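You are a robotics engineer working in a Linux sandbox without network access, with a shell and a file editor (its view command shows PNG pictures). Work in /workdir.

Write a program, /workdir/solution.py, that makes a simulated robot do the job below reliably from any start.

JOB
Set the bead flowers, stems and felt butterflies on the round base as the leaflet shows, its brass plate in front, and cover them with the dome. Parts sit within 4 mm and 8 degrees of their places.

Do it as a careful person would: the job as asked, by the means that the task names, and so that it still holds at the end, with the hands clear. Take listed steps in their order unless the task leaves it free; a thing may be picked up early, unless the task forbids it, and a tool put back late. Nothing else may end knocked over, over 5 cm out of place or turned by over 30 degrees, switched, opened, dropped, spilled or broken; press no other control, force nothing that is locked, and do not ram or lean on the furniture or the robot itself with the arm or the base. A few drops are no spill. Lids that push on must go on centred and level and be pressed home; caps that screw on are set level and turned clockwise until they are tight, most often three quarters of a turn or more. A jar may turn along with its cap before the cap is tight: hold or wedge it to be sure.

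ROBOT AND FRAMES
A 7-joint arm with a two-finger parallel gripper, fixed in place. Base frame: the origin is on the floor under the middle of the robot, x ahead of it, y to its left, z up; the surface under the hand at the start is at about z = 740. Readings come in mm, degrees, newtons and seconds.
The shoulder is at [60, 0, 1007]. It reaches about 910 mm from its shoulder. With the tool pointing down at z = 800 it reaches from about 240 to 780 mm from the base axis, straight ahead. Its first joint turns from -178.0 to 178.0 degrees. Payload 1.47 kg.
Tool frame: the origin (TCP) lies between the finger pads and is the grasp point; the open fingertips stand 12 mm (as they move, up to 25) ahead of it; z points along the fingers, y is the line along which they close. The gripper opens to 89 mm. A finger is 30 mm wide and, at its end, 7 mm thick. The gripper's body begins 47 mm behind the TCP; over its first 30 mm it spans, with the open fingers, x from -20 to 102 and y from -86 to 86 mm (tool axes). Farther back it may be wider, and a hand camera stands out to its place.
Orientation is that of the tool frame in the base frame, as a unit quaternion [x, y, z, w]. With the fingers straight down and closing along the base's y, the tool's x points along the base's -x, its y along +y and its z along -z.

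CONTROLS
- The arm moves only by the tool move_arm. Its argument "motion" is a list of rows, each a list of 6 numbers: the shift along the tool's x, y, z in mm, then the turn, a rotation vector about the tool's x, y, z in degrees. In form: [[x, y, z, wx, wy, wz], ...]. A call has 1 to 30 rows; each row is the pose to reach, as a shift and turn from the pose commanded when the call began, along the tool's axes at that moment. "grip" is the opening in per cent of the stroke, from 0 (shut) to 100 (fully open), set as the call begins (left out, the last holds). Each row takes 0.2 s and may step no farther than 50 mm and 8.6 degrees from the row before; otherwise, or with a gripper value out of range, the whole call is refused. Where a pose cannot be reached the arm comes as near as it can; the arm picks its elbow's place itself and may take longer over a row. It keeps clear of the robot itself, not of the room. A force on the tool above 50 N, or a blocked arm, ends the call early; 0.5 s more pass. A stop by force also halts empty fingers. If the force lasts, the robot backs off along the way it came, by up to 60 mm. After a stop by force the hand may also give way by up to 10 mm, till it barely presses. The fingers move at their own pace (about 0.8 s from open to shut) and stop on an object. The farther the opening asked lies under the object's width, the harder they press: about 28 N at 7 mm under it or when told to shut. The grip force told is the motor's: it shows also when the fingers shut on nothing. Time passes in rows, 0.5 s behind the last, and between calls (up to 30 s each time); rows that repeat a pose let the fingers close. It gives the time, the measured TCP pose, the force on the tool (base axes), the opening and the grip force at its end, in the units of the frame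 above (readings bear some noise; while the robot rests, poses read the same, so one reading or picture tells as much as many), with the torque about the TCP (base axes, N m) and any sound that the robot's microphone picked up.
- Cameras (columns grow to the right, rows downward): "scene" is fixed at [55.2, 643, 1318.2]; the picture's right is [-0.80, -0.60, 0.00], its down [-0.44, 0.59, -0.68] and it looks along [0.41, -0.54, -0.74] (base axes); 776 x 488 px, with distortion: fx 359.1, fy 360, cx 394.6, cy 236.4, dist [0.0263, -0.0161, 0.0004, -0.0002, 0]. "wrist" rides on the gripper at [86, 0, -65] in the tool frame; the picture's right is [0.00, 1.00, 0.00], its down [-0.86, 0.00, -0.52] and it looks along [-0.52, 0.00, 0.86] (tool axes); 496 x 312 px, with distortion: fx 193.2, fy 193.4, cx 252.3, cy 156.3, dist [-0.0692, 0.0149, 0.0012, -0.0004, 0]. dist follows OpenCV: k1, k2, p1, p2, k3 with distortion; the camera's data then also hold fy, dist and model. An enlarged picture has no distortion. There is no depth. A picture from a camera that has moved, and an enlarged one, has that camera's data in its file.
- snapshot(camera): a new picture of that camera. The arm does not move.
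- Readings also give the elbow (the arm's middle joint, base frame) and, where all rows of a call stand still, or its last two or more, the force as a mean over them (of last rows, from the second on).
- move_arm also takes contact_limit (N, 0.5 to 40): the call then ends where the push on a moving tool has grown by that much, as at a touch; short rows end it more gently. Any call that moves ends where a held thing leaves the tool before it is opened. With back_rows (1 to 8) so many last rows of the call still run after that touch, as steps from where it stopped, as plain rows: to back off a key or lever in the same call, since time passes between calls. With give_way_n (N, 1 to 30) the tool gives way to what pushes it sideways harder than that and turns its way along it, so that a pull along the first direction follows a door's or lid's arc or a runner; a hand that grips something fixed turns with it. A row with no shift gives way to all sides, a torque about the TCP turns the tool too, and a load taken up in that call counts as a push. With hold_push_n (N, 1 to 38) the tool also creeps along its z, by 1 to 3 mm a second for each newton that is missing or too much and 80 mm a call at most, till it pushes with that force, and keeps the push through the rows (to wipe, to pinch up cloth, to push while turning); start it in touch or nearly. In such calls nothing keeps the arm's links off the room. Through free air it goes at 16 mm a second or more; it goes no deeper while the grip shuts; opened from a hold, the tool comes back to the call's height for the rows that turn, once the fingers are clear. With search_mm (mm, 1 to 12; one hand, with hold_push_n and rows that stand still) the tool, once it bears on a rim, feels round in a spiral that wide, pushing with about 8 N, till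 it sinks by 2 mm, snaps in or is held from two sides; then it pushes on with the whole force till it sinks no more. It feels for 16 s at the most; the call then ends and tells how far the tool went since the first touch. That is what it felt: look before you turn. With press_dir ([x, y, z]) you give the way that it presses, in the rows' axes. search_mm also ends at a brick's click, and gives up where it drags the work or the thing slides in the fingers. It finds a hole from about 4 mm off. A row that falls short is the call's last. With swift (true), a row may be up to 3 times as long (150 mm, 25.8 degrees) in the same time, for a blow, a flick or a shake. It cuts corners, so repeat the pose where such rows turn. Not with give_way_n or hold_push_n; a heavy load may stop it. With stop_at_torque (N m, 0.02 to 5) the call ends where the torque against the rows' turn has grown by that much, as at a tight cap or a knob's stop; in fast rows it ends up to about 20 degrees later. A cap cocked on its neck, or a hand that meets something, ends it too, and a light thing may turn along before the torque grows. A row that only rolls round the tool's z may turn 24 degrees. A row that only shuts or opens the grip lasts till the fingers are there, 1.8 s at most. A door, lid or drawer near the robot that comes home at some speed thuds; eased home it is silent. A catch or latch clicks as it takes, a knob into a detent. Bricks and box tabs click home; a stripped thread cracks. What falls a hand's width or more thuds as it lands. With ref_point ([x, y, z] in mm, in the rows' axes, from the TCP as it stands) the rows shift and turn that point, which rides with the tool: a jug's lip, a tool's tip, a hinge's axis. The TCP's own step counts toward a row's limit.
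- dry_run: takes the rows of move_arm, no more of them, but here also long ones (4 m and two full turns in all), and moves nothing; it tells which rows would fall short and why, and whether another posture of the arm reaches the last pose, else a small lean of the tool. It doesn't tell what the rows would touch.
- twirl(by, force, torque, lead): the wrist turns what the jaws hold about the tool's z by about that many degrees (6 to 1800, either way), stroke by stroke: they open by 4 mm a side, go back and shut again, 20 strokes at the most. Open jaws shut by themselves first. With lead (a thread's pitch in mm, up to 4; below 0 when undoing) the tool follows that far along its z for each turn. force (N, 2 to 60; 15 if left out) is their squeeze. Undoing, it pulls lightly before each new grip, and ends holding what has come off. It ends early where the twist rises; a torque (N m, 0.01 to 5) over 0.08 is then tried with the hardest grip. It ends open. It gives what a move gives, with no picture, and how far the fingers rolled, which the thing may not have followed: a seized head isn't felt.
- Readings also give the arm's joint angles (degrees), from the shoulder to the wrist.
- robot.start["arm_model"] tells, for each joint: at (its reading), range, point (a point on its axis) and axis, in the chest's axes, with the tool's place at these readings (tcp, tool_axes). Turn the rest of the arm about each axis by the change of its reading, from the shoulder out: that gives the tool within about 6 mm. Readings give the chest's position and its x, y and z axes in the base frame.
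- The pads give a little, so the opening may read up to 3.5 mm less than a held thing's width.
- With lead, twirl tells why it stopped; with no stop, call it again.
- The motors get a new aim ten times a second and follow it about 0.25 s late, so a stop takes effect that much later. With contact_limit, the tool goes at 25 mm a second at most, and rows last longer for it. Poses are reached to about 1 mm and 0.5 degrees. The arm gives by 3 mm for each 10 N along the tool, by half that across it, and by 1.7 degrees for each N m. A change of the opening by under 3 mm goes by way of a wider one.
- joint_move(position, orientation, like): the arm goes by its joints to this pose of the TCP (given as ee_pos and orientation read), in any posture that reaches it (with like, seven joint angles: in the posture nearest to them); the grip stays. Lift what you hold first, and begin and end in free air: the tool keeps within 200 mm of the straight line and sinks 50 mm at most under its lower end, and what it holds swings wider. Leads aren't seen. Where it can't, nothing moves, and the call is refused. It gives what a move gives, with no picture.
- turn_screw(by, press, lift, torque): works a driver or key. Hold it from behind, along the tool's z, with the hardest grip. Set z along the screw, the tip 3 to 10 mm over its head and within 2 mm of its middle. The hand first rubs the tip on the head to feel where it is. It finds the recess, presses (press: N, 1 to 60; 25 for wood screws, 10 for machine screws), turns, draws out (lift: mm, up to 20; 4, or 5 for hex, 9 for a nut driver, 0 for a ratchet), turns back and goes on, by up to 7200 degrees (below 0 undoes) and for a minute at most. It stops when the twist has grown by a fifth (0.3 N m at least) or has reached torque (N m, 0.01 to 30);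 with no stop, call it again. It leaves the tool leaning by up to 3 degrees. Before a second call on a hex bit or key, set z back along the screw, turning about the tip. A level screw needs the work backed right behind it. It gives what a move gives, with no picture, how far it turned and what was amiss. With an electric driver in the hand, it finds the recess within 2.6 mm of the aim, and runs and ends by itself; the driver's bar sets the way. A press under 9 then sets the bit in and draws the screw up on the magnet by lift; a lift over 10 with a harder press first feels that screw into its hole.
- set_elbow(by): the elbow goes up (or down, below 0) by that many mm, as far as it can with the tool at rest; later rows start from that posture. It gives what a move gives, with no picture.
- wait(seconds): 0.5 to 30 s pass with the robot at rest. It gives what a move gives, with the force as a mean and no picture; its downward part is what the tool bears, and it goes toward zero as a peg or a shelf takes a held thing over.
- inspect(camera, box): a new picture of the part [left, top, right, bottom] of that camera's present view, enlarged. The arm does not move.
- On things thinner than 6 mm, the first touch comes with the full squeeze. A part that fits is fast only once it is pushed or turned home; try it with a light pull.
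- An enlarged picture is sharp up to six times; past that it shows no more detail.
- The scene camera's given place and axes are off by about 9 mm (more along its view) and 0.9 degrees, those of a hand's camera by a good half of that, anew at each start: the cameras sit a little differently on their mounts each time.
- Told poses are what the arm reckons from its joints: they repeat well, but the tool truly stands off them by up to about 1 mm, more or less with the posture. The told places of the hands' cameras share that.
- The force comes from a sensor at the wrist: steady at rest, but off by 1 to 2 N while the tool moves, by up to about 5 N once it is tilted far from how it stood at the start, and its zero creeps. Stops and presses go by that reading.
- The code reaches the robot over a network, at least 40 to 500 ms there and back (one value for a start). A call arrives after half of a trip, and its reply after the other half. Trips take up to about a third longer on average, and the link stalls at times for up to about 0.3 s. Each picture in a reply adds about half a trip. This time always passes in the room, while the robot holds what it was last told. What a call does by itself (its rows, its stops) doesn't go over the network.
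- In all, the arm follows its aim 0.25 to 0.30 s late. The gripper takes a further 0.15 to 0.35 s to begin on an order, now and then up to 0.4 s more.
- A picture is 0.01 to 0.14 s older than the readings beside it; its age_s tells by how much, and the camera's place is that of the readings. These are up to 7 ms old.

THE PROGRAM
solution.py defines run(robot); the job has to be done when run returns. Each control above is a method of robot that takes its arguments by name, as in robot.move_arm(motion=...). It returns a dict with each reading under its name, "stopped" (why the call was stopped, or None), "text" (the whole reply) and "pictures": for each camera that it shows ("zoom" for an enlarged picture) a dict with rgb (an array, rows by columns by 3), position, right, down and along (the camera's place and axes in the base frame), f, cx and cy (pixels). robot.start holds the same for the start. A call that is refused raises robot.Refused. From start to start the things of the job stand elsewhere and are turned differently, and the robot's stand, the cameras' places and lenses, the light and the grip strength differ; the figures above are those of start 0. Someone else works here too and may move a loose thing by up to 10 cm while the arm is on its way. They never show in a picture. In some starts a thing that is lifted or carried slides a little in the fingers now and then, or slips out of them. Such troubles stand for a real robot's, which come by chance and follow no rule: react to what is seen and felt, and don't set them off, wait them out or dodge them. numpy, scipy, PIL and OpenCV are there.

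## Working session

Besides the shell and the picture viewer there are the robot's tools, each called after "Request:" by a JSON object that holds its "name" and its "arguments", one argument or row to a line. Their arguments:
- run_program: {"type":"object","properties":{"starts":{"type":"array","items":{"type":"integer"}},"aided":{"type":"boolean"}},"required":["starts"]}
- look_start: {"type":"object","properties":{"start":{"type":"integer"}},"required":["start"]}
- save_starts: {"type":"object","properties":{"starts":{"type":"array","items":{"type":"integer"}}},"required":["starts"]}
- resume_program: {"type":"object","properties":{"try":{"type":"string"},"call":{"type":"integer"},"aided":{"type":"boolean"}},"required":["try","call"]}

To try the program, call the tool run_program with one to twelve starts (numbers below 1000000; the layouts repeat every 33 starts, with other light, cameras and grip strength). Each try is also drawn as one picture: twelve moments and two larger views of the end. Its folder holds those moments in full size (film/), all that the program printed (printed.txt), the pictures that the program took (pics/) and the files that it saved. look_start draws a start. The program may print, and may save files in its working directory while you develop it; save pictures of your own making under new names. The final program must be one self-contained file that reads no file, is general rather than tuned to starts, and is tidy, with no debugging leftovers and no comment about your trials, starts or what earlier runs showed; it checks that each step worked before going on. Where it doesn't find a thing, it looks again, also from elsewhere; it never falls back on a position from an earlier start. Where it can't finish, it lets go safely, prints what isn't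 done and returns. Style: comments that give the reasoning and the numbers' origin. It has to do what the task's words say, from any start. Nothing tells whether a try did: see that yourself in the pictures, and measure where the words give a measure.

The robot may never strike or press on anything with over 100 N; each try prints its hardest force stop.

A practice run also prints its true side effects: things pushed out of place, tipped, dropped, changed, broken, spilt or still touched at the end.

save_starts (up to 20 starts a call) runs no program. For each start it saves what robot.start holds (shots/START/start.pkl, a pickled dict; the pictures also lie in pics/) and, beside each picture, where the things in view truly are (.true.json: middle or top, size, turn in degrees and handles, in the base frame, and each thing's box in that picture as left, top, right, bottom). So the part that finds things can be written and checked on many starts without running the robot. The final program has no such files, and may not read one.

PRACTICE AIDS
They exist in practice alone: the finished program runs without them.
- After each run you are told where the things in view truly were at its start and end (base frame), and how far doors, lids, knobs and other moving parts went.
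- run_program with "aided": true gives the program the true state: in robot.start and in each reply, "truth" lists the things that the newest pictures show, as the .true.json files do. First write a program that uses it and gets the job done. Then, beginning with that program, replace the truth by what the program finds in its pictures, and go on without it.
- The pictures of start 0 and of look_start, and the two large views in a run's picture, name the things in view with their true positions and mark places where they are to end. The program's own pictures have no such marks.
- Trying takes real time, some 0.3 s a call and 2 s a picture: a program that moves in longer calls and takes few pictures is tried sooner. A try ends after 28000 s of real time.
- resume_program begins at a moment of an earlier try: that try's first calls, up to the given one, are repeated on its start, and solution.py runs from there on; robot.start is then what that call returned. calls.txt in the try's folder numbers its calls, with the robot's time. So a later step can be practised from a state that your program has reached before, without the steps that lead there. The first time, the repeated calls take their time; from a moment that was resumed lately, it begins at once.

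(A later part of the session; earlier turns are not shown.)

```bash
cd /workdir && ls && wc -l src/*.py && cat drops.txt && cat mk.sh && cat src/p4a_grips.py
```

```text
arm.pkl
bad1.pkl
bad2.pkl
cal.pkl
cal0.py
core0.py
drops.txt
dv.py
e1.py
e2.py
e3.py
ed.py
exp1.py
gains.pkl
lib0.py
logw.py
m.png
m2.png
m3.png
m_36.png
m_46.png
meas.py
mk.sh
mont.py
o1.txt
o2.txt
pics
resume.txt
runs
shots
solution.py
solution_dev_backup.py
src
src_v1
src_v2
src_v3
src_v4
src_v5pre
start0
t1.py
t10.py
t11.py
t12.py
t13.py
t14.py
t15.py
t16.py
t17.py
t18.py
t19.py
t2.py
t20.py
t21.py
t22.py
t23.py
t24.py
t25.py
t26.py
t27.py
t3.py
t30.py
t31.py
t32.py
t33.py
t34.py
t35.py
t36.py
t37.py
t38.py
t39.py
t4.py
t40.py
t41.py
t5.py
t6.py
t7.py
t8.py
t9.py
tab.py
tf.py
tg.py
th.py
tour.py
tr.sh
ts.sh
vf.py
   185 src/p1_base.py
   213 src/p2_arm.py
   108 src/p3a_base.py
   230 src/p3b_shapes.py
   178 src/p3c_search.py
   138 src/p3d_room.py
    78 src/p4a_grips.py
   939 src/p4b_job.py
  2069 total
9 3
#!/bin/bash
cd /workdir; cat src/p*.py logw.py > solution.py; python -m pyflakes solution.py 2>/dev/null; python -c "import ast;ast.parse(open('solution.py').read())"; wc -l solution.py


# ---------------------------------------------------------------------------------- grips

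class Hold(namedtuple('Hold', 'point width depth offset lean spins')):
    """A way to hold a part.

    It tells where the pads touch the part (its own frame), how wide it is there, how far the fingertips reach
    past that point, where on the pad's width that lies, the lean that suits best, and the turns about the
    part's axis in which it can be held so (None: any).
    """

    @property
    def opening(self):
        """How wide the fingers come in; narrowly at a bare rod, which is only taken where room is short."""
        return self.width + (16 if self.width > 10 else 9)


def holds_of(part):
    """The first is the one by which the part is set; the others only serve to fetch it when it has fallen."""
    if part.kind == 'butterfly':
        # By the fore wings' tips, near the pads' front edge so that they pass the long stem; the lean lets the
        # camera see the socket from behind. Then by the hind wings' tips, along either wing, and by the socket.
        return [Hold(vec(0, 19.5, 32), 61.5, 7.5, -7, 22, (90, 270)), Hold(vec(0, -13, 30.5), 50.5, 5, 0, 0, (90, 270)),
                *(Hold(vec(x, .4, 29), 46.8, 9, 0, 0, (0, 180)) for x in (22.5, -22.5)),
                Hold(5.5 * UP, 13.6, 4, 0, 0, (0, 90, 180, 270))]
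    if part.kind == 'stem':
        # By the bead, or anywhere along the rod so that the pads stay off the bead.
        return [Hold(part.spot, 13.4, 5, 0, 0, None),
                *(Hold(z * UP, 5.8, 3, 0, 0, None) for z in np.arange(part.spot[2] - 23, 5, -25))]
    # At a lean, a flower's head leaves its pin in view.
    return [Hold(22.5 * UP, 30.8, 4.7, 0, 12, None) if part.kind == 'flower' else Hold(151 * UP, 28, 8, 0, 0, None)]


# A grip: its price so far, the hold, the tool's pose in the part's frame, and the tool's lean against the part.
Grip = namedtuple('Grip', 'price hold tool lean')
# Leaning back, the hand has room down to -60 degrees; leaning forward, its camera soon meets the floor.
LEANS = np.arange(-60, 37, 6)


def grips_of(part, pose):
    """The grips for a part at that pose, the most ordinary first.

    The closing line is about level, except at a butterfly, which may lie askew to all of its holds.
    """
    found, standing = [], pose.tilt < 15
    for rank, hold in enumerate(holds_of(part)):
        level = bearing(pose.R[2]) if 15 < pose.tilt < 165 else -pose.yaw
        for spin in hold.spins or level + np.arange(0, 360, 15):
            axes = pose.R @ tool_axes(spin)
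            if abs(axes[2, 1]) > (.7 if hold.spins else .3):
                continue
            # Near the pad's corner a part can be reached at a slant, though it lies on the floor.
            pads = [(hold.offset, hold.depth), (6, hold.depth), (-6, hold.depth), (10.5, 3), (-10.5, 3)]
            for lean, (offset, depth) in product(hold.lean % 6 * standing + LEANS, pads[:1 if standing else 5]):
                own = wrap(lean - tool_lean(axes))
                turn = tool_axes(spin, own)
                tool = Pose(hold.point - turn @ vec(offset, 0, fingertip(hold.width) - depth), turn)
                price = abs(lean - hold.lean * standing) / 30 + abs(offset - hold.offset) / 8 + 5 * abs(axes[2, 1])
                price += 3 * (standing and hold.spins is not None and spin != 90) + 2 * (part.has_pin and rank > 0)
                found.append(Grip(price, hold, tool, own))
    return sorted(found, key=first)


def laid(part, tool, held, opening):
    """(price, axes) of the stance in which the held part is best put down, after a change of the hand's lean.

    A butterfly and the dome stand; a pin would topple, so it is laid on its side. Where the hand reaches
    lower than the part, the part has to fall the rest.
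    """
    wanted, face, options = FALLEN[part.kind][0][0] if part.has_pin else 0, hand_face(opening), []
    for lean in np.arange(-60, 31, 2):
        hand = Pose(tool.p, tool_axes(tool_yaw(tool.R), lean))
        pose = hand @ held
        fall = max(pose.at(part.body)[:, 2].min() - hand.at(face)[:, 2].min(), 0)
        options.append((abs(pose.tilt - wanted) / 6 + fall / 5, pose))
    price, pose = min(options, key=first)
    return price, rz(pose.yaw) if pose.tilt < 20 and not part.has_pin else pose.R
```

```bash
cd /workdir && sed -n 1,420p src/p4b_job.py
```

```text
# ---------------------------------------------------------------------------------- the job

TRIES = 7  # for each part
DEAREST = 14  # the price of a grip that leaves the hand about 1 mm of room


def overhead(point, yaw, lean=0.):
    """A pose from which all is seen and nothing touched: the fingertips pass 20 mm over the leaflet."""
    return drawn_in(Pose(vec(point[:2], 1050), tool_axes(yaw, lean)))


class Job:
    def __init__(self, robot):
        self.robot, self.arm = robot, Arm(robot)
        self.parts = leaflet_parts()
        self.base = self.board = self.leaflet = None
        self.load = self.hold = self.held = None  # the part in the fingers, by which hold, and its pose in the tool frame
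        self.skew = np.zeros(3)  # what has to be added to that pose as a single picture gives it

    # ------------------------------------------------------------------------------ finding the base and the board

    def base_guesses(self, views):
        """Places of brown discs within reach, those first that several views agree on."""
        discs = [found for view in views for found in brown_discs(view) if 300 < norm(found[1][:2]) < 850]
        return sorted((point for _, point in ranked(discs)),
                      key=lambda point: -sum(score for score, other in discs if norm(other - point) < 70))

    def find_base(self):
        """Goes over the likeliest discs until one has the base's holes; else turns about and looks anew."""
        arm, tried = self.arm, []
        views = [View(picture) for picture in self.robot.start['pictures'].values()]
        arm.move(arm.pose.raised_to(max(arm.pose.p[2], 1050)), opening=OPEN)
        for azimuth in (45, 0, -45, 90, -90, None):
            for guess in [point for point in self.base_guesses(views) if all(norm(point - p) > 70 for p in tried)][:2]:
                tried.append(guess)
                arm.by_joints(overhead(guess - 30 * heading(outward(guess)), outward(guess) - 45, -10))
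                for _, point in brown_discs(arm.snapshot())[:2]:
                    match = match_holes(arm.zoom(point, 100), point, 25)
                    if match:
                        self.base = match[0]
                        return
            if azimuth is not None:
                arm.by_joints(overhead(SHOULDER + 450 * heading(azimuth), azimuth - 45))
                views = [arm.snapshot()]
        raise Trouble('the base is nowhere to be seen')

    def calibrate(self):
        """Sees the holes from five sides, all of them above the dome's knob, and corrects the camera's mount."""
        arm, sightings = self.arm, []
        for roll, lean, height, back in ((-145, 20, 150, 100), (-75, -20, 160, -20), (140, -10, 170, 0),
                                         (70, 15, 160, 60), (0, 0, 160, -40)):
            yaw = outward(self.base.p) - 180 - roll
            arm.move(drawn_in(Pose(self.base.p + height * UP - back * heading(yaw), tool_axes(yaw, lean))))
            view = arm.zoom(self.base.p, 85)
            match = match_holes(view, self.base.p, 25)
            if match:
                self.base = match[0]
                sightings += [(view, name, view.project(point)) for name, point in match[1].items()]
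        if len(sightings) < 15:
            raise Trouble("the base's holes cannot be made out")
        mount_error, base, misfit = calibrate(sightings, self.base)
        print('cal', mount_error.round(2), base.p.round(2), round(base.yaw, 2), round(misfit, 3))  # DEV
        if misfit > .3:
            raise Trouble('the views of the base do not agree')
        arm.mount_error, self.base = mount_error, base

    def balance_white(self):
        """The felt round the base is grey; the less red part of what lies there leaves out wood and parts."""
        view = self.arm.snapshot()
        colours = view.sample(view.smooth, view.project(self.base.at(ring(125, -30, 120)))[None])[0] + 1
        redness = colours[:, 0] / colours[:, 2]
        grey = np.median(colours[(redness <= np.percentile(redness, 70)) & (colours.min(1) > 15)], axis=0)
        self.arm.gains = self.arm.gains * grey.mean() / grey

    def find_board(self):
        out = outward(self.base.p)
        self.arm.move(overhead(self.base.p + 20 * heading(out), out + 180, -8), opening=2)
        self.balance_white()
        view = self.arm.snapshot()
        board = find_board(view, self.base)
        if not board or support(FELT, board, view) < .35:
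            raise Trouble('the board cannot be made out')
        self.board = board
        self.arm.move(overhead(board.at([0, 70, 0]), board.yaw + 270, -20))
        self.leaflet = find_leaflet(self.arm.snapshot(), board)
        print('leaflet', self.leaflet and (board.inverse().at(self.leaflet.p).round(), round(self.leaflet.yaw)))  # DEV

    def base_marks(self):
        """The base's exact marks, which are the free holes and the flowers that are set, and the parts that hide them."""
        marks, to_base = [], self.base.inverse()
        for part in self.parts:
            if part.done and part.kind == 'flower':
                marks += placed(part.shape[:1], to_base @ self.place_of(part), 1)
            elif part.done:
                marks += placed(part.shape, to_base @ part.pose, 0)
            elif part.has_pin:
                marks += placed(HOLE, Pose(HOLES[part.name], UPRIGHT), 1)
        return marks

    def screens(self):
        """The fingers and the loose parts, which may hide the base's marks too, in the base's frame."""
        arm, to_base = self.arm, self.base.inverse()
        screens = placed(finger_shape(arm.opening), to_base @ arm.pose, 0)
        for part in self.parts:
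            if part.pose and not part.done:
                screens += placed(part.shape, to_base @ (arm.pose @ self.held if part is self.load else part.pose), 0)
        return screens

    def move_base(self, pose):
        """Takes the base's new pose; what is set on it has gone along."""
        for part in self.parts:
            if part.done:
                part.pose = pose @ self.base.inverse() @ part.pose
        self.base = pose

    def track_base(self, moved=False):
        """Follows the base by a few mm, looking from where the hand is, and tells the support of its marks.

        With few marks in view a fit wanders by a mm or two. So unless the base is known to have moved,
        the new pose is taken only if it matches clearly better.
        """
        view, slack = self.arm.zoom(self.base.p, 95), 4 if moved else 2
        marks = self.base_marks() + self.screens()
        pose = fit(RIM + PLATE + marks, self.base, [view], (slack, slack, 0, 0, 0, slack), 2 * slack)
        before, after = support(marks, self.base, view), support(marks, pose, view)
        print('base', round(before, 2), round(after, 2), (pose.p - self.base.p).round(1), round(wrap(pose.yaw - self.base.yaw), 1))  # DEV
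        if after > max(before + .1 * (not moved), SEEN):
            self.move_base(pose)
        return max(before, after)

    def refind_base(self):
        """Finds a base that may have been moved from above: its rim gives the middle, its marks the turn."""
        for roll in (0, 60, -60):
            self.look_down(self.base.p, outward(self.base.p) + 180 + roll, -15)
            found = []
            for point in [self.base.p] + [point for _, point in brown_discs(self.arm.snapshot())[:2]]:
                view, marks = self.arm.zoom(point, 125), PLATE + self.base_marks()
                rim = fit([RIM[0]._replace(trust=1)], Pose(vec(point[:2], self.base.p[2]), UPRIGHT), [view],
                          (15, 15, 0, 0, 0, 0), 16)
                found += [best_shift(marks, Pose(rim.p, rz(yaw)), view, 6) for yaw in range(0, 360, 2)]
                found.append((support(marks, self.base, view) + .1, self.base))
            score, pose = max(found, key=first)
            print('refind', round(score, 2), pose.p.round(1), round(pose.yaw), pose is self.base)  # DEV
            if score > SEEN:
                moved = pose is not self.base
                self.move_base(pose)
                if self.track_base(moved) > SEEN:
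                    return
        raise Trouble('the base is not seen')

    def base_stayed(self):
        """Tells whether the base is seen where it was; if not, it is found anew."""
        stayed = self.track_base() > SEEN
        if not stayed:
            self.refind_base()
        return stayed

    # ------------------------------------------------------------------------------ moving about

    def room(self, without=None):
        return Room(self.board, self.leaflet, self.base, [part for part in self.parts if part not in (without, self.load)])

    def clearance(self, room, tool, opening):
        gaps = [room.hand_gap(tool, opening), room.hand_headroom(tool, opening)]
        if self.load:
            pose = tool @ self.held
            gaps += [room.part_gap(self.load, pose), room.headroom(pose.at(self.load.body))]
        return min(gaps)

    def unfold(self):
        """Takes the arm by its joints into its usual posture, high over the table.

        Some joints go first and then the rest, in the order that keeps the hand clearest of everything.
        The two joints that roll the upper arm go together, and so do the two that roll the hand.
        """
        arm, room, ways = self.arm, self.room(), []
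        arm.go(drawn_in(arm.pose.raised_to(1050)), speed=100)
        usual = vec(outward(arm.pose.p), 0, 0, 100, 0, 80, 0)
        for shoulder, upper, elbow, hand, wrist in product((0, 1), repeat=5):
            stops = [arm.joints, np.where([shoulder, upper, shoulder, elbow, hand, wrist, hand], usual, arm.joints), usual]
            legs = [np.linspace(a, b, int(np.abs(b - a).max() / 8) + 2)[1:] for a, b in zip(stops, stops[1:])]
            gaps = [self.clearance(room, arm.pose_at(joints), arm.opening) for joints in np.concatenate(legs)]
            ways.append((min(*gaps, 60) + np.minimum(gaps, 60).mean() - len(gaps) / 4, legs))
        print('unfold', arm.joints.round(), round(ranked(ways)[0][0]))  # DEV
        # A joint move is refused if the tool would swing far off the straight line, so it goes in steps of 30 degrees.
        for leg in ranked(ways)[0][1]:
            for joints in leg[::-4][::-1]:
                arm.by_joints(arm.pose_at(joints), joints)
        arm.stuck = False

    def travel(self, goal, opening=None):
        """Up, across and down; across at the least height that leaves 15 mm to everything.

        A load rises only on the way, so that it would not fall far.
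        """
        arm, room = self.arm, self.room()
        widths = (opening or arm.opening, arm.opening)
        arm.raise_elbow()
        if arm.stuck or arm.cramped() and not self.load:
            self.unfold()

        def least(poses):
            return min(self.clearance(room, pose, width) for pose in poses for width in widths)

        def clear(start, end, wanted):
            return all(least([pose]) > wanted for rows in arm.way(start, end, 100, 50) for pose in rows)

        if norm(goal.p - arm.pose.p) < 120 and clear(arm.pose, goal, np.clip(least([arm.pose, goal]) - 1, 2, 15)):
            return arm.move(goal, opening=opening)
        for height in np.arange(arm.pose.p[2] if self.load else max(arm.pose.p[2], goal.p[2]), 1150, 6 if self.load else 12):
            start, end = drawn_in(arm.pose.raised_to(height)), drawn_in(goal.raised_to(max(height, goal.p[2])))
            if clear(start, end, 15):
                break
        else:
            raise Trouble('there is no clear way')
        for stop in (start, end, goal):
            if not arm.near(stop, 1):
                arm.move(stop, opening=opening if stop is end else None)
        if opening and abs(opening - arm.opening) > 3:
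            arm.grip(opening)

    def look_down(self, point, yaw, lean, opening=None):
        """Goes high over the point; higher still with a load that hangs far down."""
        pose, room = overhead(point, yaw, lean), self.room()
        while self.clearance(room, pose, OPEN) < 15 and pose.p[2] < 1130:
            pose = drawn_in(pose.shifted(10 * UP))
        self.travel(pose, opening)

    def effort(self, tool):
        """A small price on turning the wrist from where it is, and a larger one near a pose that the arm has missed."""
        missed = any(norm((tool.p - old.p)[:2]) < 40 and norm(rotvec(tool.R.T @ old.R)) < 25 for old in self.arm.missed)
        return abs(posture(tool).roll - self.arm.joints[6]) / 400 + 3 * missed

    # ------------------------------------------------------------------------------ finding the parts

    def close_up(self, part, pose, margin):
        """Enlarged picture of the part at that pose, with margin mm all round."""
        points = pose.at(part.points)
        sight = unit(points.mean(0) - (self.arm.pose @ MOUNT).p)
        middle = (points.min(0) + points.max(0)) / 2
        return self.arm.zoom(middle, np.linalg.norm(np.cross(points - middle, sight), axis=1).max() + margin)

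    def taken(self, part, pose):
        """Whether another part is known to be there, of which this is only a likeness."""
        middle = pose.at(np.outer([.6, 1], part.spot))
        # The glass is seen through, and butterflies, which may lie on one another, differ clearly in colour.
        others = [other for other in self.parts if other not in (part, self.load) and other.pose
                  and other.kind != 'dome' and not other.kind == part.kind == 'butterfly']
        return any(gap(other.boxes, other.pose.inverse().at(middle)) < 1 for other in others)

    def scans(self):
        """Yields sets of enlarged pictures of the board and the table round it, each set from another place above."""
        for x, turn in ((0, 0), (-220, 25), (220, -25), (0, 70), (0, -70)):
            # Shut fingers hide the least.
            self.look_down(self.board.at([x, 55, 0]), self.board.yaw + 270 + turn, 0, 2)
            columns = (-250, 0, 250) if x == 0 else (.3 * x, 1.5 * x)
            yield [self.arm.zoom(self.board.at([u, v, z]), 130) for u in columns for v, z in ((-80, 30), (80, 60))]

    def survey(self):
        """Learns where all parts stand, so that the hand can keep clear of them."""
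        for views in self.scans():
            room = self.room()
            found = [(score, pose, part) for part in self.parts if not part.pose
                     for score, pose in search(part, views, self.board.p, 520, room)]
            # The surest first: a weaker find in the same place is a likeness in colour only.
            for score, pose, part in ranked(found):
                if score > 1.3 * SEEN and not part.pose and not self.taken(part, pose):
                    part.pose = pose
                    print('survey', part, round(score, 2), pose.p.round(1), round(pose.tilt))  # DEV
            if all(part.pose for part in self.parts):
                return

    def vantages(self, part, opening):
        """Two poses round the part, from which the camera sees it below the fingertips.

        They are some 70 degrees apart; more for a flower, whose round head tells its tilt only from opposite sides.
        """
        apart = 130 if part.kind == 'flower' else 70
        room, others, spot, options = self.room(), self.room(part), part.pose.at(part.spot), []
        # A fallen butterfly shows its turn best on the side that has the patches.
        face = part.pose.R[:, 2] if part.kind == 'butterfly' and 15 < part.pose.tilt < 120 else UP
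        for yaw, lean in product(range(0, 360, 15), (0, 20)):
            axes = tool_axes(yaw, lean)
            for rise in (55, 85, 120, 170, 230):
                tool = Pose(spot - axes @ vec(50 - .45 * rise, 0, rise), axes)
                if strain(tool) < np.inf and self.clearance(room, tool, opening) > 18:
                    price = others.price(tool, opening, 0) + rise / 60 + lean / 40 + self.effort(tool)
                    eye = (tool @ MOUNT).p
                    price += 4 * others.hides(eye, spot) + 4 * max(.5 - unit(eye - spot) @ face, 0)
                    options.append((price, yaw, tool))
                    break
        if not options:
            raise Trouble(f'{part} is out of reach')
        _, yaw, one = min(options, key=first)
        _, _, other = min(options, key=lambda option: option[0] + abs(abs(wrap(option[1] - yaw)) - apart) / 25)
        return one, other

    def examine(self, part):
        """Measures the part from two sides. Returns the two views, or None if it is not about where it was."""
        opening, pose, views, poses = holds_of(part)[0].opening, part.pose, [], []
        for vantage in self.vantages(part, opening):
            self.travel(vantage, opening)
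            view = self.close_up(part, pose, 22)
            score, seen = part.settle(part.align(pose, view, 15, range(-18, 19, 6))[1], view)
            if score < 2 * SEEN and not views:
                found = search(part, [view], pose.at(part.spot), 90, self.room(part))
                score, seen = ranked([(score + .1, seen)] + [one for one in found if not self.taken(part, one[1])])[0]
                if norm(seen.p - pose.p) > 25 and score > SEEN:
                    print('elsewhere', part, round(score, 2), seen.p.round(1), round(seen.tilt))  # DEV
                    part.pose = seen
                    return None
            if part.support(seen, view) < .8 * SEEN:
                print('unseen', part, round(score, 2))  # DEV
                part.pose = None
                return None
            pose = seen
            views.append(view)
            poses.append(seen)
        marks = part.points[::25] if part.kind == 'butterfly' else np.outer([.3, 1], part.spot)
        pose = triangulate(marks, poses, views)
        pose = part.fit(pose, views, 3, 4)
        unsure = pose.tilt > 15 or min(part.support(pose, view) for view in views) < 2 * SEEN
        if part.kind == 'flower' or part.kind != 'dome' and unsure:
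            pose = rethink(part, pose, views, self.room())
        scores = [part.support(pose, view) for view in views]
        print('examine', part, np.round(scores, 2), pose.p.round(1), round(pose.tilt, 1), round(pose.yaw, 1))  # DEV
        part.pose = pose if np.mean(scores) > 1.2 * SEEN and min(scores) > .8 * SEEN else None
        return views if part.pose else None

    def locate(self, part):
        """Examines the part where it was last seen, and else wherever the scans seem to show it."""
        def candidates():
            yield part.pose
            tried = []
            for views in self.scans():
                found = [pose for score, pose in search(part, views, self.board.p, 560, self.room(part))
                         if score > .8 * SEEN and not self.taken(part, pose)]
                for pose in found[:4]:
                    if all(norm(pose.at(part.spot) - spot) > 15 for spot in tried):
                        tried.append(pose.at(part.spot))
                        print('candidate', part, pose.p.round(1), round(pose.tilt))  # DEV
                        yield pose

        for part.pose in candidates():
            for _ in range(3):
                views = part.pose and reachable_at_all(part.pose.p) and self.examine(part)
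                if views:
                    return views
            part.pose = None
        part.tries += 3
        raise Trouble(f'{part} is nowhere to be seen')

    # ------------------------------------------------------------------------------ planning

    def place_of(self, part, spin=0.):
        """The part's pose in the finished display; spin turns the parts that are round."""
        if part.kind == 'dome':
            origin = -LEDGE_DROP * UP
        elif part.kind == 'butterfly':
            origin, spin = HOLES[part.stem.name] + (STEM_LENGTHS[part.stem.name] - HOLE_DEPTH - SOCKET_DEPTH) * UP, 0
        else:
            origin = HOLES[part.name] - HOLE_DEPTH * UP
        return self.base @ Pose(origin, rz(spin))

    def best_place(self, part, held, room):
        """(price, spin) of the best turn in which the part, so held, can be set."""
        width, options = holds_of(part)[0].width, []
        for spin in range(0, 1 if part.kind == 'butterfly' else 360, 15):
            tool = self.place_of(part, spin) @ held.inverse()
            # A pin that is let go half way into its hole drops home.
            price = room.price(tool, width + 10, 125 if part.kind == 'dome' else 40, width, 8 * part.has_pin)
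            options.append((price + self.effort(tool), spin))
        return min(options, key=first)

    def taking(self, part, pose, grip, room):
        """Price of taking the part at that pose with that grip."""
        tool, width = pose @ grip.tool, grip.hold.width
        price = room.price(tool, grip.hold.opening, 30, width, 1.5)
        if price == np.inf or part.kind != 'dome' and hand_gap(grip.tool, width + 3, part.body) < 0:
            return np.inf
        again = sum(norm(tool.p - old.p) < 25 and norm(rotvec(tool.R.T @ old.R)) < 25 for old in part.failed)
        return price + self.effort(tool) + 2 * again

    def best_grip(self, part, pose, room):
        """(price, grip) of the grip that best suits both the taking and the setting."""
        best, hold = (np.inf, None), holds_of(part)[0]
        # Leaning further back, the part would hide from the camera what it goes into, and a flower its pin too.
        least = -1 if part.kind == 'flower' else -24
        grips = [(grip.price + abs(grip.lean - hold.lean) / 20, grip) for grip in grips_of(part, pose)
                 if grip.hold.width == hold.width and least <= grip.lean <= 48 and (part.has_pin or pose.tilt < 15)]
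        for price, grip in sorted(grips, key=first):
            # Taking and setting cost at least 0.8 each.
            if price + 1.6 < best[0]:
                price += self.taking(part, pose, grip, room)
                if price + .8 < best[0]:
                    best = min(best, (price + self.best_place(part, grip.tool.inverse(), room)[0], grip), key=first)
        return best

    def rescue_grip(self, part, room):
        """The best grip, if any, to fetch a part that cannot be set from how it lies, and to put it down better."""
        best = (np.inf, None)
        for grip in grips_of(part, part.pose):
            if grip.price < best[0]:
                price = grip.price + self.taking(part, part.pose, grip, room)
                if price < best[0]:
                    price += laid(part, part.pose @ grip.tool, grip.tool.inverse(), grip.hold.width)[0]
                    best = min(best, (price, grip), key=first)
        return best[1]

    def pushes(self, part, room):
        """Shifts that take a lying part toward open ground within easy reach, on a free way; the best first."""
        found, body, middle = [], part.pose.at(part.body), part.pose.at(.85 * part.spot)
        # It may go off the base, but not off the board, nor toward the table's edge 40 mm in front of that.
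        lowest, foremost = min(room.felt, body[:, 2].min() - 4), min(room.from_board.at(middle)[1], -140)
        body[:, 2] = np.maximum(body[:, 2], room.felt)  # it may tumble up over the board's low edge
        gap_now, headroom_now = min(room.part_gap(part, part.pose), 3), min(room.headroom(body), 0)
        for way in ring(1, n=24):
            options = []
```

```bash
cd /workdir && sed -n 420,939p src/p4b_job.py
```

```text
            options = []
            for length in range(10, 111, 10):
                end = middle + length * way
                if (room.floor(end[None])[0] < lowest or room.from_board.at(end)[1] < foremost - 1
                        or room.part_gap(part, part.pose.shifted(length * way)) < gap_now - 1
                        or room.headroom(body + length * way) < headroom_now - 1):
                    break
                options.append((room.open_round(end) - max(norm(end[:2]) - 680, 0) - length / 10, length * way))
            found += ranked(options[3:])[:1] + options[2:3]
        return [shift for _, shift in ranked(found)]

    def pusher(self, part, shift, room):
        """(price, pose) of the best pose from which the shut fingers push the part by that shift."""
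        body, middle, way = part.pose.at(part.body), part.pose.at(.85 * part.spot), unit(shift)
        best, shares = (np.inf, None), (0, 1, .33, .67)
        for lean, turn in product((0, -15, 15, -30, 30, -45, -60), range(0, 360, 30)):
            axes = tool_axes(bearing(way) + turn, lean)
            # They go for the part's middle of weight, broadside if they can, and low enough to meet a lying stem.
            tip = vec(middle[:2], body[:, 2].min() + 3 + 15 * abs(axes[2, 0]))
            tool = Pose(tip - fingertip(0) * axes[:, 2], axes)
            while hand_gap(tool, 0, body) < 3:
                tool = tool.shifted(-3 * way)
            price = abs(lean) / 30 + abs(axes[:, 0] @ way) + self.effort(tool) + strain(tool)
            if price < best[0]:
                lift = max(1.5 - min(room.hand_headroom(tool.shifted(share * shift), 0) for share in shares), 0)
                tool, price = tool.shifted(lift * UP), price + lift / 5 if lift < middle[2] - body[:, 2].min() else np.inf
            for share in shares:
                if price < best[0]:
                    price += room.price(tool.shifted(share * shift), 0, 30) / 4
            best = min(best, (price, tool), key=first)
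        return best

    def free_place(self):
        """A pose on open felt for the held part, from which it can be taken again."""
        part, room = self.load, self.room()
        axes = laid(part, self.arm.pose, self.held, self.hold.width)[1]
        spots = [(y, vec(self.board.at([x, y, 0])[:2], room.felt)) for x in range(-330, 331, 30) for y in range(-120, 121, 30)]
        # What slips near the board's front edge may roll off the table.
        spots = [(room.open_round(spot) / (1 + max(-60 - y, 0) / 60), spot) for y, spot in spots
                 if room.floor(spot[None])[0] == room.felt]
        options = []
        for (free, spot), yaw in product(ranked(spots)[:8], range(0, 360, 30)):
            turn = rz(yaw) @ axes
            middle = turn @ (part.body.min(0) + part.body.max(0)) / 2
            pose = Pose(spot - vec(middle[:2], (part.body @ turn[2]).min()), turn)
            price = room.price(pose @ self.held.inverse(), self.hold.width + 10, 45, self.hold.width, 25)
            if room.part_gap(part, pose) > 8 and room.headroom(pose.at(part.body)) > -1:
                options.append((price + 100 / max(free, 1), pose))
        options = [option for option in sorted(options, key=first)[:16] if option[0] < np.inf]
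        if not options:
            raise Trouble(f'there is no free place for {part}')
        return min(options, key=lambda option: option[0] + min(self.best_grip(part, option[1], room)[0], 20))[1]

    # ------------------------------------------------------------------------------ taking a part

    def fit_held(self, part, pose, view):
        """The pose that one view gives for a part between the pads, where it is free to slide and to nod."""
        frame = Pose(pose.at(self.hold.point), rz(tool_yaw(view.tool.R)))
        pitch = .3 if part.kind == 'dome' else 3
        return fit(part.shape, pose, [view], (.5, .7, 1.5, pitch / 2, pitch, 2 * (part.kind == 'butterfly')), 3, frame)

    def measure_held(self, view=None):
        """Updates the held part's pose in the tool frame, and tells by how many mm its origin has moved."""
        part, before = self.load, self.held
        if abs(self.arm.opening - self.hold.width) > 5:
            raise Trouble(f'{part} has slipped')
        view = view or self.close_up(part, self.arm.pose @ before, 14)
        expected = view.tool @ before.shifted(-self.skew)
        pivot, slides, guesses = expected.at(self.hold.point), np.arange(13.)[:, None] * -UP, []
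        shifts = view.project(pivot + slides) - view.project(pivot)
        for nod in [0] if part.kind == 'dome' else range(-60, 61, 3):
            pose = expected.turned(rot(nod * view.tool.R[:, 1]), pivot)
            # It takes a clearly better match to believe in a slide or a nod.
            scores = supports(part.shape, pose, view, shifts) + .015 * slides[:, 2] - .015 * abs(nod) ** .7
            guesses.append((scores.max(), pose.shifted(slides[scores.argmax()])))
        pose = self.fit_held(part, max(guesses, key=first)[1], view)
        score = support(part.shape, pose, view)
        print('held', part, round(score, 2), 'moved', ((pose.p - expected.p) @ rz(tool_yaw(view.tool.R))).round(2), 'rot', (rotvec(pose.R @ expected.R.T) @ rz(tool_yaw(view.tool.R))).round(1))  # DEV
        if score < .8 * SEEN:
            raise Trouble(f'{part} is not seen in the fingers')
        if part.kind == 'flower' and support([part.shape[0]._replace(trust=0), part.shape[1]], pose, view) < SEEN / 2:
            raise Trouble(f'the pin of {part} does not point down')
        self.held = (view.tool.inverse() @ pose).shifted(self.skew)
        return norm(self.held.p - before.p)

    def take_hold(self, part, grip, views):
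        """Brings the open fingers round the part, looks at it once more from there, and shuts them."""
        arm, self.hold, room = self.arm, grip.hold, self.room(part)

        def aim():
            tool = part.pose @ grip.tool
            return tool.shifted(max(.8 - room.hand_headroom(tool, self.hold.width, self.hold.opening), 0) * UP)

        tool = aim()
        part.failed.append(tool)
        print('grip', part, self.hold.width, 'yaw', round(tool_yaw(tool.R)), 'lean', round(tool_lean(tool.R)), 'own', round(grip.lean), (grip.tool.inverse().at(self.hold.point)).round(1))  # DEV
        rise = ((part.pose.at(part.body) - part.pose.at(self.hold.point)) @ way_out(tool)).max() + 18
        self.travel(tool.shifted(rise * way_out(tool)), self.hold.opening)
        if arm.go(tool, speed=25, contact_limit=4) and not arm.near(tool, 2.5):
            raise Trouble(f'the fingers met something beside {part}')
        beside, before = self.close_up(part, part.pose, 8), part.pose
        part.pose = part.fit(before, views + [beside], 2, 1, 3)
        print('beside', part, round(part.support(part.pose, beside), 2), (part.pose.at(part.spot) - before.at(part.spot)).round(2), round(part.pose.tilt, 1))  # DEV
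        if part.support(part.pose, beside) < .8 * SEEN:
            raise Trouble(f'{part} is not between the fingers')
        if not arm.near(aim(), .7):
            arm.go(aim(), speed=15, contact_limit=4)
        # One view tells distance by size alone. What it makes of a butterfly's known pose is its bias, to be taken off.
        sight = unit(part.pose.at(part.spot) - beside.eye.p)
        bias = (self.fit_held(part, part.pose, beside).at(part.spot) - part.pose.at(part.spot)) @ sight
        self.skew = -bias * sight @ beside.tool.R * (part.kind == 'butterfly')
        arm.grip(0)
        if not -5 < arm.opening - self.hold.width < 3:
            raise Trouble(f'the fingers shut to {arm.opening} mm on {part}, which is {self.hold.width} mm wide')
        self.load, self.held = part, arm.pose.inverse() @ part.pose

    def lift(self):
        """Slowly and straight up, out of the rack or off the peg."""
        self.arm.move(self.arm.pose.shifted(22 * UP), speed=25)

    def nudge(self, part, room):
        """Pushes a part into the open that lies too far out, or too near to other things, for any grip."""
        arm = self.arm
        shifts = [shift for shift in self.pushes(part, room) if all(unit(shift) @ way < .75 for way in part.barred)]
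        for shift in shifts * (part.kind != 'dome'):
            price, tool = self.pusher(part, shift, room)
            if price < np.inf:
                break
        else:
            part.barred.clear()
            raise Trouble(f'the hand has no room to take {part}')
        print('nudge', part, shift.round(), round(price, 1), round(tool_yaw(tool.R)), round(tool_lean(tool.R)))  # DEV
        self.travel(tool.shifted(45 * UP), 0.1)
        stopped = arm.go(tool, speed=25, contact_limit=3)
        if not stopped:
            stopped = arm.go(tool.shifted(shift), speed=20, contact_limit=3)
            part.pose = part.pose.shifted(vec((arm.pose.p - tool.p)[:2], 0))
            arm.move(arm.pose.shifted(-3 * unit(shift)))
        # A push that was stopped would be stopped again, and one that went through must not be undone.
        part.barred = part.barred + [unit(shift)] if stopped else [-unit(shift)]
        arm.move(arm.pose.shifted(45 * UP), speed=40)

    def pick(self, part):
        """Takes the part so that it can be set; one that lies badly is first put down in a better way."""
        for _ in range(6):
            views, room = self.locate(part), self.room(part)
            price, grip = self.best_grip(part, part.pose, room)
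            print('plan', part, round(price, 2))  # DEV
            if price > DEAREST:
                grip = self.rescue_grip(part, room)
            if not grip or len(part.failed) > 1 and part.pose.tilt > 15:
                part.failed.clear()
                self.nudge(part, room)
                continue
            self.take_hold(part, grip, views)
            self.lift()
            if price <= DEAREST:
                return
            part.failed.clear()
            self.put_down()
        raise Trouble(f'{part} cannot be taken so that it can be set')

    # ------------------------------------------------------------------------------ setting a part

    def bring(self, pose, **options):
        """Moves the held part to the pose; returns why it did not get there, or None."""
        stopped = self.arm.go(pose @ self.held.inverse(), **options)
        if self.arm.opening < self.hold.width - 5:
            raise Trouble(f'{self.load} has slipped')
        return stopped

    def let_go(self):
        """Opens and rises straight. A first small opening keeps a stem from tipping as the pads spring back."""
        arm, part, width = self.arm, self.load, self.arm.opening
        part.pose = arm.pose @ self.held
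        self.load = self.held = None
        arm.grip(width + 3.5)
        arm.grip(width + 10)
        arm.move(arm.pose.shifted(25 * UP), speed=40)

    def lacking(self, pose):
        """By how much the hand has to stay over where it would bring the held part to that pose."""
        return .8 - self.room().hand_headroom(pose @ self.held.inverse(), self.arm.opening, self.arm.opening + 10)

    def put_down(self):
        """Puts the held part on open felt; it feels for the felt down to 2 mm under where that should be."""
        pose = self.free_place()
        print('put down', self.load, pose.p.round(), round(pose.tilt), round(self.lacking(pose), 1))  # DEV
        pose = pose.shifted(max(self.lacking(pose), -2) * UP)
        self.travel(pose.shifted(27 * UP) @ self.held.inverse())
        self.bring(pose, speed=10, contact_limit=2)
        self.let_go()

    def see_hole(self, name, view):
        """Shifts the base's pose so that the hole lies where the view shows it; tells whether it is there."""
        expected = self.base.at(HOLES[name])
        points, score = hole_map(view, expected, 9)
        score *= np.linalg.norm(points - expected, axis=-1) < 3.5
        if score.max() < .15:
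            return False
        shift = hole_centre(view, points[np.unravel_index(score.argmax(), score.shape)]) - expected
        print('hole', name, round(float(score.max()), 2), shift.round(2))  # DEV
        self.move_base(self.base.shifted(shift))
        return True

    def measure_stem(self, stem, views):
        """A stem has play in its hole, so its lean is fitted, about the middle of the part in the hole."""
        place = self.place_of(stem)
        pose = stem.pose if norm(stem.pose.p - place.p) < 2 else place
        stem.pose = fit(stem.shape_at(pose), pose, views, (.5, .5, .3, 3, 3, 0), 4, Pose(place.p + 8 * UP, UPRIGHT))
        print('stem', stem, round(stem.support(stem.pose, views[-1]), 2), (stem.pose.at(stem.spot) - place.at(stem.spot)).round(2))  # DEV
        if stem.support(stem.pose, views[-1]) < .6 * SEEN:
            stem.done = False
            raise Trouble(f'{stem} is not seen in its hole')

    def enter(self, mouth):
        """Lowers the held part 5 mm past the pose mouth, and tells how far past it came.

        It goes at 5 mm/s, since a stop takes effect 0.3 s late. A pin may push the base into line, which
        takes 3 N; a butterfly would turn in the fingers under more than that.
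        """
        self.bring(mouth.shifted(3 * UP), speed=40)
        rows = [mouth.shifted(-down * UP) @ self.held.inverse() for down in np.arange(-2, 5.1)]
        self.arm.send(rows, contact_limit=6 if self.load.has_pin else 3)
        return mouth.p[2] - (self.arm.pose @ self.held).p[2]

    def seat(self, place):
        """Lowers the held part to just over its seat, or as far as the hand has room, and lets it go."""
        self.bring(place.shifted(max(self.lacking(place), .5) * UP), speed=10, contact_limit=6)
        print('seat', self.load, ((self.arm.pose @ self.held).p - place.p).round(2), self.arm.force)  # DEV
        self.let_go()

    def hover(self, part, height):
        """Brings the held part height mm over its place, looks at it and at the base, and tells the spin chosen."""
        for _ in range(4):
            price, spin = self.best_place(part, self.held, self.room())
            if price == np.inf:
                self.put_down()
                raise Trouble(f'the hand has no room to set {part} as it is held')
            self.travel(drawn_in(self.place_of(part, spin).shifted(height * UP) @ self.held.inverse()))
            moved = self.measure_held()
            if self.base_stayed() and moved < 4:
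                return spin
        raise Trouble(f'{part} or the base does not keep still')

    def insert(self, part):
        """Sets a flower or stem in its hole, or a butterfly on its stem."""
        arm, stem = self.arm, part.stem
        spin, views = self.hover(part, 45), []
        if stem:
            views = [self.close_up(stem, stem.pose, 10)]
            self.measure_stem(stem, views)

        def mouth():
            """The part's pose as it is about to go in."""
            place = self.place_of(part, spin)
            return Pose(stem.pose.at(STEM_LENGTHS[stem.name] * UP) if stem else place.p + HOLE_DEPTH * UP, place.R)

        # A pin finds its hole from 0.7 mm off. After two misses, the aim goes round in steps of about twice that.
        for attempt, offset in enumerate([(0, 0), (0, 0), (1.2, 0), (-1.2, 0), (0, 1.2), (0, -1.2), (2.4, 0), (-2.4, 0)]):
            # High enough that the pin's foot and the hole's ring stand apart in the picture.
            for height in (12, 9, 15) if stem else (22, 28, 18):
                self.travel(mouth().shifted(height * UP) @ self.held.inverse())
                points = np.r_[(arm.pose @ self.held).at(part.points), mouth().at(ring(8, -22 if stem else 0))]
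                view = arm.zoom((points.min(0) + points.max(0)) / 2, .42 * np.ptp(points[:, 2]) + 16)
                if self.measure_held(view) < 1.5:
                    break
            if stem:
                self.measure_stem(stem, views + [view])
            elif not self.see_hole(part.name, view):
                self.refind_base()
                spin = self.hover(part, 45)
                continue
            offset = rz(tool_yaw(arm.pose.R)) @ vec(offset, 0)
            depth = self.enter(mouth().shifted(offset))
            print('enter', part, attempt, round(depth, 2), arm.force)  # DEV
            if depth > 3.5:
                return self.seat(self.place_of(part, spin).shifted(offset))
            # Rim met rim. The picture cannot tell a shift along the line of sight, but the height of the touch does.
            sight = unit(mouth().p - view.eye.p)
            shift = np.clip((depth - .6) / sight[2], -2.5, 2.5) * sight @ arm.pose.R * (attempt == 0)
            self.skew, self.held = self.skew + shift, self.held.shifted(shift)
            arm.move(arm.pose.shifted(6 * UP))
        self.put_down()
        raise Trouble(f'{part} does not go in')

    def cover(self, dome):
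        """Lowers the dome over the butterflies, which leave it 19 mm all round, onto the base's ledge."""
        arm, place = self.arm, self.place_of(dome, self.hover(dome, 135))
        self.bring(place.shifted(125 * UP))
        if self.bring(place.shifted(13 * UP), speed=25, contact_limit=3):
            raise Trouble('the dome met something on its way down')
        for _ in range(6):
            hanging = arm.torque
            self.bring(place.shifted(-3 * UP), speed=6, contact_limit=4)
            print('dome down', ((arm.pose @ self.held).p - place.p).round(1), arm.force, arm.torque - hanging)  # DEV
            if (arm.pose @ self.held).p[2] < place.p[2] + LEDGE_DROP / 3:
                return self.let_go()
            # The rim stands on the platform, 8 mm higher. The torque tells on which side, and that way it must go.
            side = unit(np.cross(UP, arm.torque - hanging))
            self.held = self.held.shifted(-3 * side @ arm.pose.R)
            self.bring(place.shifted(13 * UP), speed=15)
        raise Trouble('the dome does not go down onto the ledge')

    # ------------------------------------------------------------------------------ checking and mending

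    def misplacement(self, part, pose):
        """How far the pose is off the part's place, as a share of the job's 4 mm and 8 degrees."""
        place = self.place_of(part, pose.yaw - self.base.yaw)
        shift = pose.at(part.spot) - place.at(part.spot)
        if part.kind in ('flower', 'dome'):
            # These cannot come down so far anywhere but in their seats, so their height tells the most.
            shift[:2] /= 1.5
        return max(norm(shift) / 4, norm(rotvec(pose.R @ place.R.T)) / 8)

    def confirm(self, part):
        """Looks at a part that has been let go, and moves it upright while it leans in its seat."""
        for attempt in range(6):
            views = self.examine(part)
            if not views:
                raise Trouble(f'{part} is not seen in its place')
            self.base_stayed()
            place, off = self.place_of(part, part.pose.yaw - self.base.yaw), self.misplacement(part, part.pose)
            print('check', part, round(off, 2), (part.pose.at(part.spot) - place.at(part.spot)).round(1), rotvec(part.pose.R @ place.R.T).round(1))  # DEV
            if part.kind in ('flower', 'dome'):
                if off > .9:
                    raise Trouble(f'{part} is not in its seat')
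                break
            # A stem stands on its flat foot, or it tips over to the hole's wall, by some 4 degrees.
            if off < .6 + .06 * attempt:
                break
            seated = abs(part.pose.p[2] - place.p[2]) < 3 and norm(part.pose.p - place.p) < 9 and part.pose.tilt < 15
            grip = self.best_grip(part, part.pose, self.room(part))[1]
            if not (seated and grip):
                raise Trouble(f'{part} is not in its seat')
            if attempt == 5:
                print(f'Leaning in its seat: {part}, by {4 * off:.1f} mm')
                break
            # A butterfly takes its stem along.
            self.take_hold(part, grip, views)
            part.failed.clear()
            self.bring(place.shifted(1.5 * UP), speed=5)
            self.seat(place)
        part.done = True

    def doubtful(self):
        """The set flowers and butterflies that seem off, in pictures of the whole display from three sides."""
        dome, views = self.parts[-1], []
        for turn in (-50, 0, 50):
            yaw = self.board.yaw + 270 + turn
            self.travel(drawn_in(Pose(self.base.p + (190 if dome.done else 150) * UP + 40 * heading(yaw), tool_axes(yaw))), OPEN)
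            views.append(self.arm.zoom(self.base.p + 30 * UP, 85))
        self.base_stayed()
        found = []
        for part in self.parts:
            if part.done and part.kind in ('flower', 'butterfly'):
                others = [other for other in self.parts if other.done and other is not part]
                shape = part.shape_at(part.pose) + [one for other in others
                                                    for one in placed(other.shape, part.pose.inverse() @ other.pose, 0)]
                # A butterfly can only have tipped over with its stem, about the middle of the hole.
                pivot = Pose(self.place_of(part.stem or part).p + 8 * UP, UPRIGHT)
                pose = fit(shape, part.pose, views, (.3, .3, .3, 3, 3, 3) if part.stem else (1, 1, 1, 0, 0, 0), 6, pivot)
                scores = [support(shape, pose, view) for view in views]
                print('review', part, np.round(scores, 2), round(self.misplacement(part, pose), 2))  # DEV
                if max(scores) < SEEN or self.misplacement(part, pose) > .85:
                    found.append(part)
        return found

    def review(self):
        """Looks whether what is set still stands. What seems off is looked at closely, for which the dome comes off."""
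        parts, dome = self.doubtful(), self.parts[-1]
        if parts and dome.done:
            dome.done = False
            self.pick(dome)
            self.put_down()
        for part in parts:
            part.done = False
            self.confirm(part)

    def spanner(self, pair, turn):
        """(price, rows, opening) of a stroke that turns the base by means of this pair of flowers.

        The base is too wide to grip. The open fingers' edges push the two heads in opposite ways instead,
        like a pin spanner. The first and the last row stand 6 degrees back from the heads.
        """
        one, other = (self.place_of(flower).raised_to(self.base.p[2]).p for flower in pair)
        # A head lies half a finger's width and its own radius beside the middle of a finger's 7 mm edge.
        middle, half, beside, way = (one + other) / 2, norm(one - other) / 2, 15 + 15.2, np.sign(turn)
        opening = 2 * (np.sqrt(half ** 2 - beside ** 2) - 3.5)
        yaw = bearing(one - other) - 90 - way * np.degrees(np.arcsin(beside / half))
        touch = Pose(middle + (fingertip(opening) + 2) * UP, tool_axes(yaw))
        # The fingers also bear down on the heads, which draws the point that the base turns about toward them.
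        pivot = self.base.p + .2 * (middle - self.base.p)
        rows = [touch.turned(rz(angle), pivot) for angle in np.linspace(0, turn, int(abs(turn) / 2) + 2)]
        rows = [rows[0].turned(rz(-6 * way), middle), *rows, rows[-1], rows[-1].turned(rz(-6 * way), rows[-1].p)]
        others = [part for part in self.parts if not (part.kind == 'flower' and part.done)]
        room = Room(self.board, self.leaflet, self.base, others)
        price = max(room.price(row, opening, 30) + 9 * (abs(posture(row).roll) > 168) for row in rows)
        return price + self.effort(rows[0]) + norm(pivot - self.base.p), rows, opening

    def turn_base(self):
        """Turns the base's plate to the board's front, in strokes so short that the heads stay on the fingers' edges."""
        arm, flowers = self.arm, [part for part in self.parts if part.kind == 'flower' and part.done]
        for _ in range(16):
            turn = wrap(self.board.yaw - self.base.yaw)
            if abs(turn) < 3:
                return
            # The flowers' play in their holes takes up the first 3 degrees.
            stroke = np.clip(turn, -20, 20)
            options = [self.spanner(pair, stroke + 3 * np.sign(turn)) for pair in permutations(flowers, 2)]
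            price, rows, opening = min(options, key=first, default=(np.inf, None, None))
            if price == np.inf:
                raise Trouble('the hand has no room to turn the base')
            self.travel(rows[0].shifted(20 * UP), opening)
            if arm.go(rows[0], speed=20, contact_limit=4):
                arm.move(arm.pose.shifted(25 * UP), speed=40)
                self.refind_base()
                continue
            arm.send(rows[1:], contact_limit=20)
            print('turned', round(stroke), arm.force)  # DEV
            arm.move(arm.pose.shifted(25 * UP), speed=40)
            self.move_base(self.base.turned(rz(stroke), self.base.p))
            self.travel(drawn_in(Pose(self.base.p + 110 * UP + 50 * heading(tool_yaw(arm.pose.R)), arm.pose.R)))
            if self.track_base(moved=True) < 2 * SEEN:
                self.refind_base()
        raise Trouble('the base does not turn')

    # ------------------------------------------------------------------------------ the whole

    def set_part(self, part):
        if self.load not in (None, part):
            self.put_down()
        if not self.load:
            self.pick(part)
        if part.kind == 'dome':
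            self.cover(part)
        else:
            self.insert(part)
        part.failed.clear()
        self.confirm(part)

    def recover(self):
        """Gets clear after a step that failed. What still hangs in the fingers, however it does, is put down."""
        arm = self.arm
        if self.load:
            arm.grip(0)
            self.hold = self.hold._replace(width=arm.opening)
            if arm.opening < 2.5:
                self.load.failed.clear()
                self.load = self.held = None
        if not self.load and arm.opening > 2.5:
            arm.grip(min(arm.opening + 6, OPEN))
        rise = np.clip(1060 - arm.pose.p[2], 1, 130 if self.load is self.parts[-1] else 40)
        arm.go(drawn_in(arm.pose.shifted(rise * UP)), speed=40)
        if self.load:
            self.put_down()

    def attempt(self, step, *arguments):
        """Runs a step and tells whether it worked; if not, it says why and gets clear."""
        try:
            step(*arguments)
            return True
        except Trouble as trouble:
            print('Trouble:', trouble)
        for _ in range(3):
            try:
                self.recover()
                break
            except Trouble as trouble:
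                print('Trouble in getting clear:', trouble)
        return False

    def prepare(self):
        self.find_base()
        self.calibrate()
        self.find_board()
        self.survey()

    def set_parts(self, parts):
        """Sets the parts in their order. A butterfly waits for its stem.

        The flowers make one step of the leaflet, and so do the stems: there, one that has failed lets the
        others go first, which also makes room round it.
        """
        while waiting := [part for part in parts if not part.done and part.tries < TRIES
                          and (not part.stem or part.stem.done)]:
            step = [part for part in waiting if part.kind == waiting[0].kind and part.has_pin] or waiting[:1]
            part = min(step, key=lambda part: part.tries // 3)
            part.tries += 1
            self.attempt(self.set_part, part)

    def withdraw(self):
        """Takes the empty hand high over the board. A part for which no place was found is set down where it hangs."""
        if self.load:
            self.arm.go(self.arm.pose.raised_to(self.room().felt + 25), speed=15, contact_limit=2)
            self.let_go()
        self.look_down(self.base.p, self.board.yaw + 270, -8, OPEN)

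    def work(self):
        """Returns what is not done."""
        if not (self.board or any(self.attempt(self.prepare) for _ in range(3))):
            return ['the whole display']
        self.set_parts(self.parts[:3])
        any(self.attempt(self.turn_base) for _ in range(3))
        for _ in range(5):
            self.set_parts(self.parts[:-1])
            if not all(part.done for part in self.parts[:-1]):
                break
            if self.attempt(self.review):
                self.set_parts(self.parts)
                if self.attempt(self.review) and self.parts[-1].done:
                    break
        any(self.attempt(self.withdraw) for _ in range(2))
        turned_off = ["the base's plate in front"] * (abs(wrap(self.board.yaw - self.base.yaw)) > 8)
        return [str(part) for part in self.parts if not part.done] + turned_off


def run(robot):
    left = Job(robot).work()
    print('Not done: ' + ', '.join(left) if left else 'Done: all parts are set and covered.')
```

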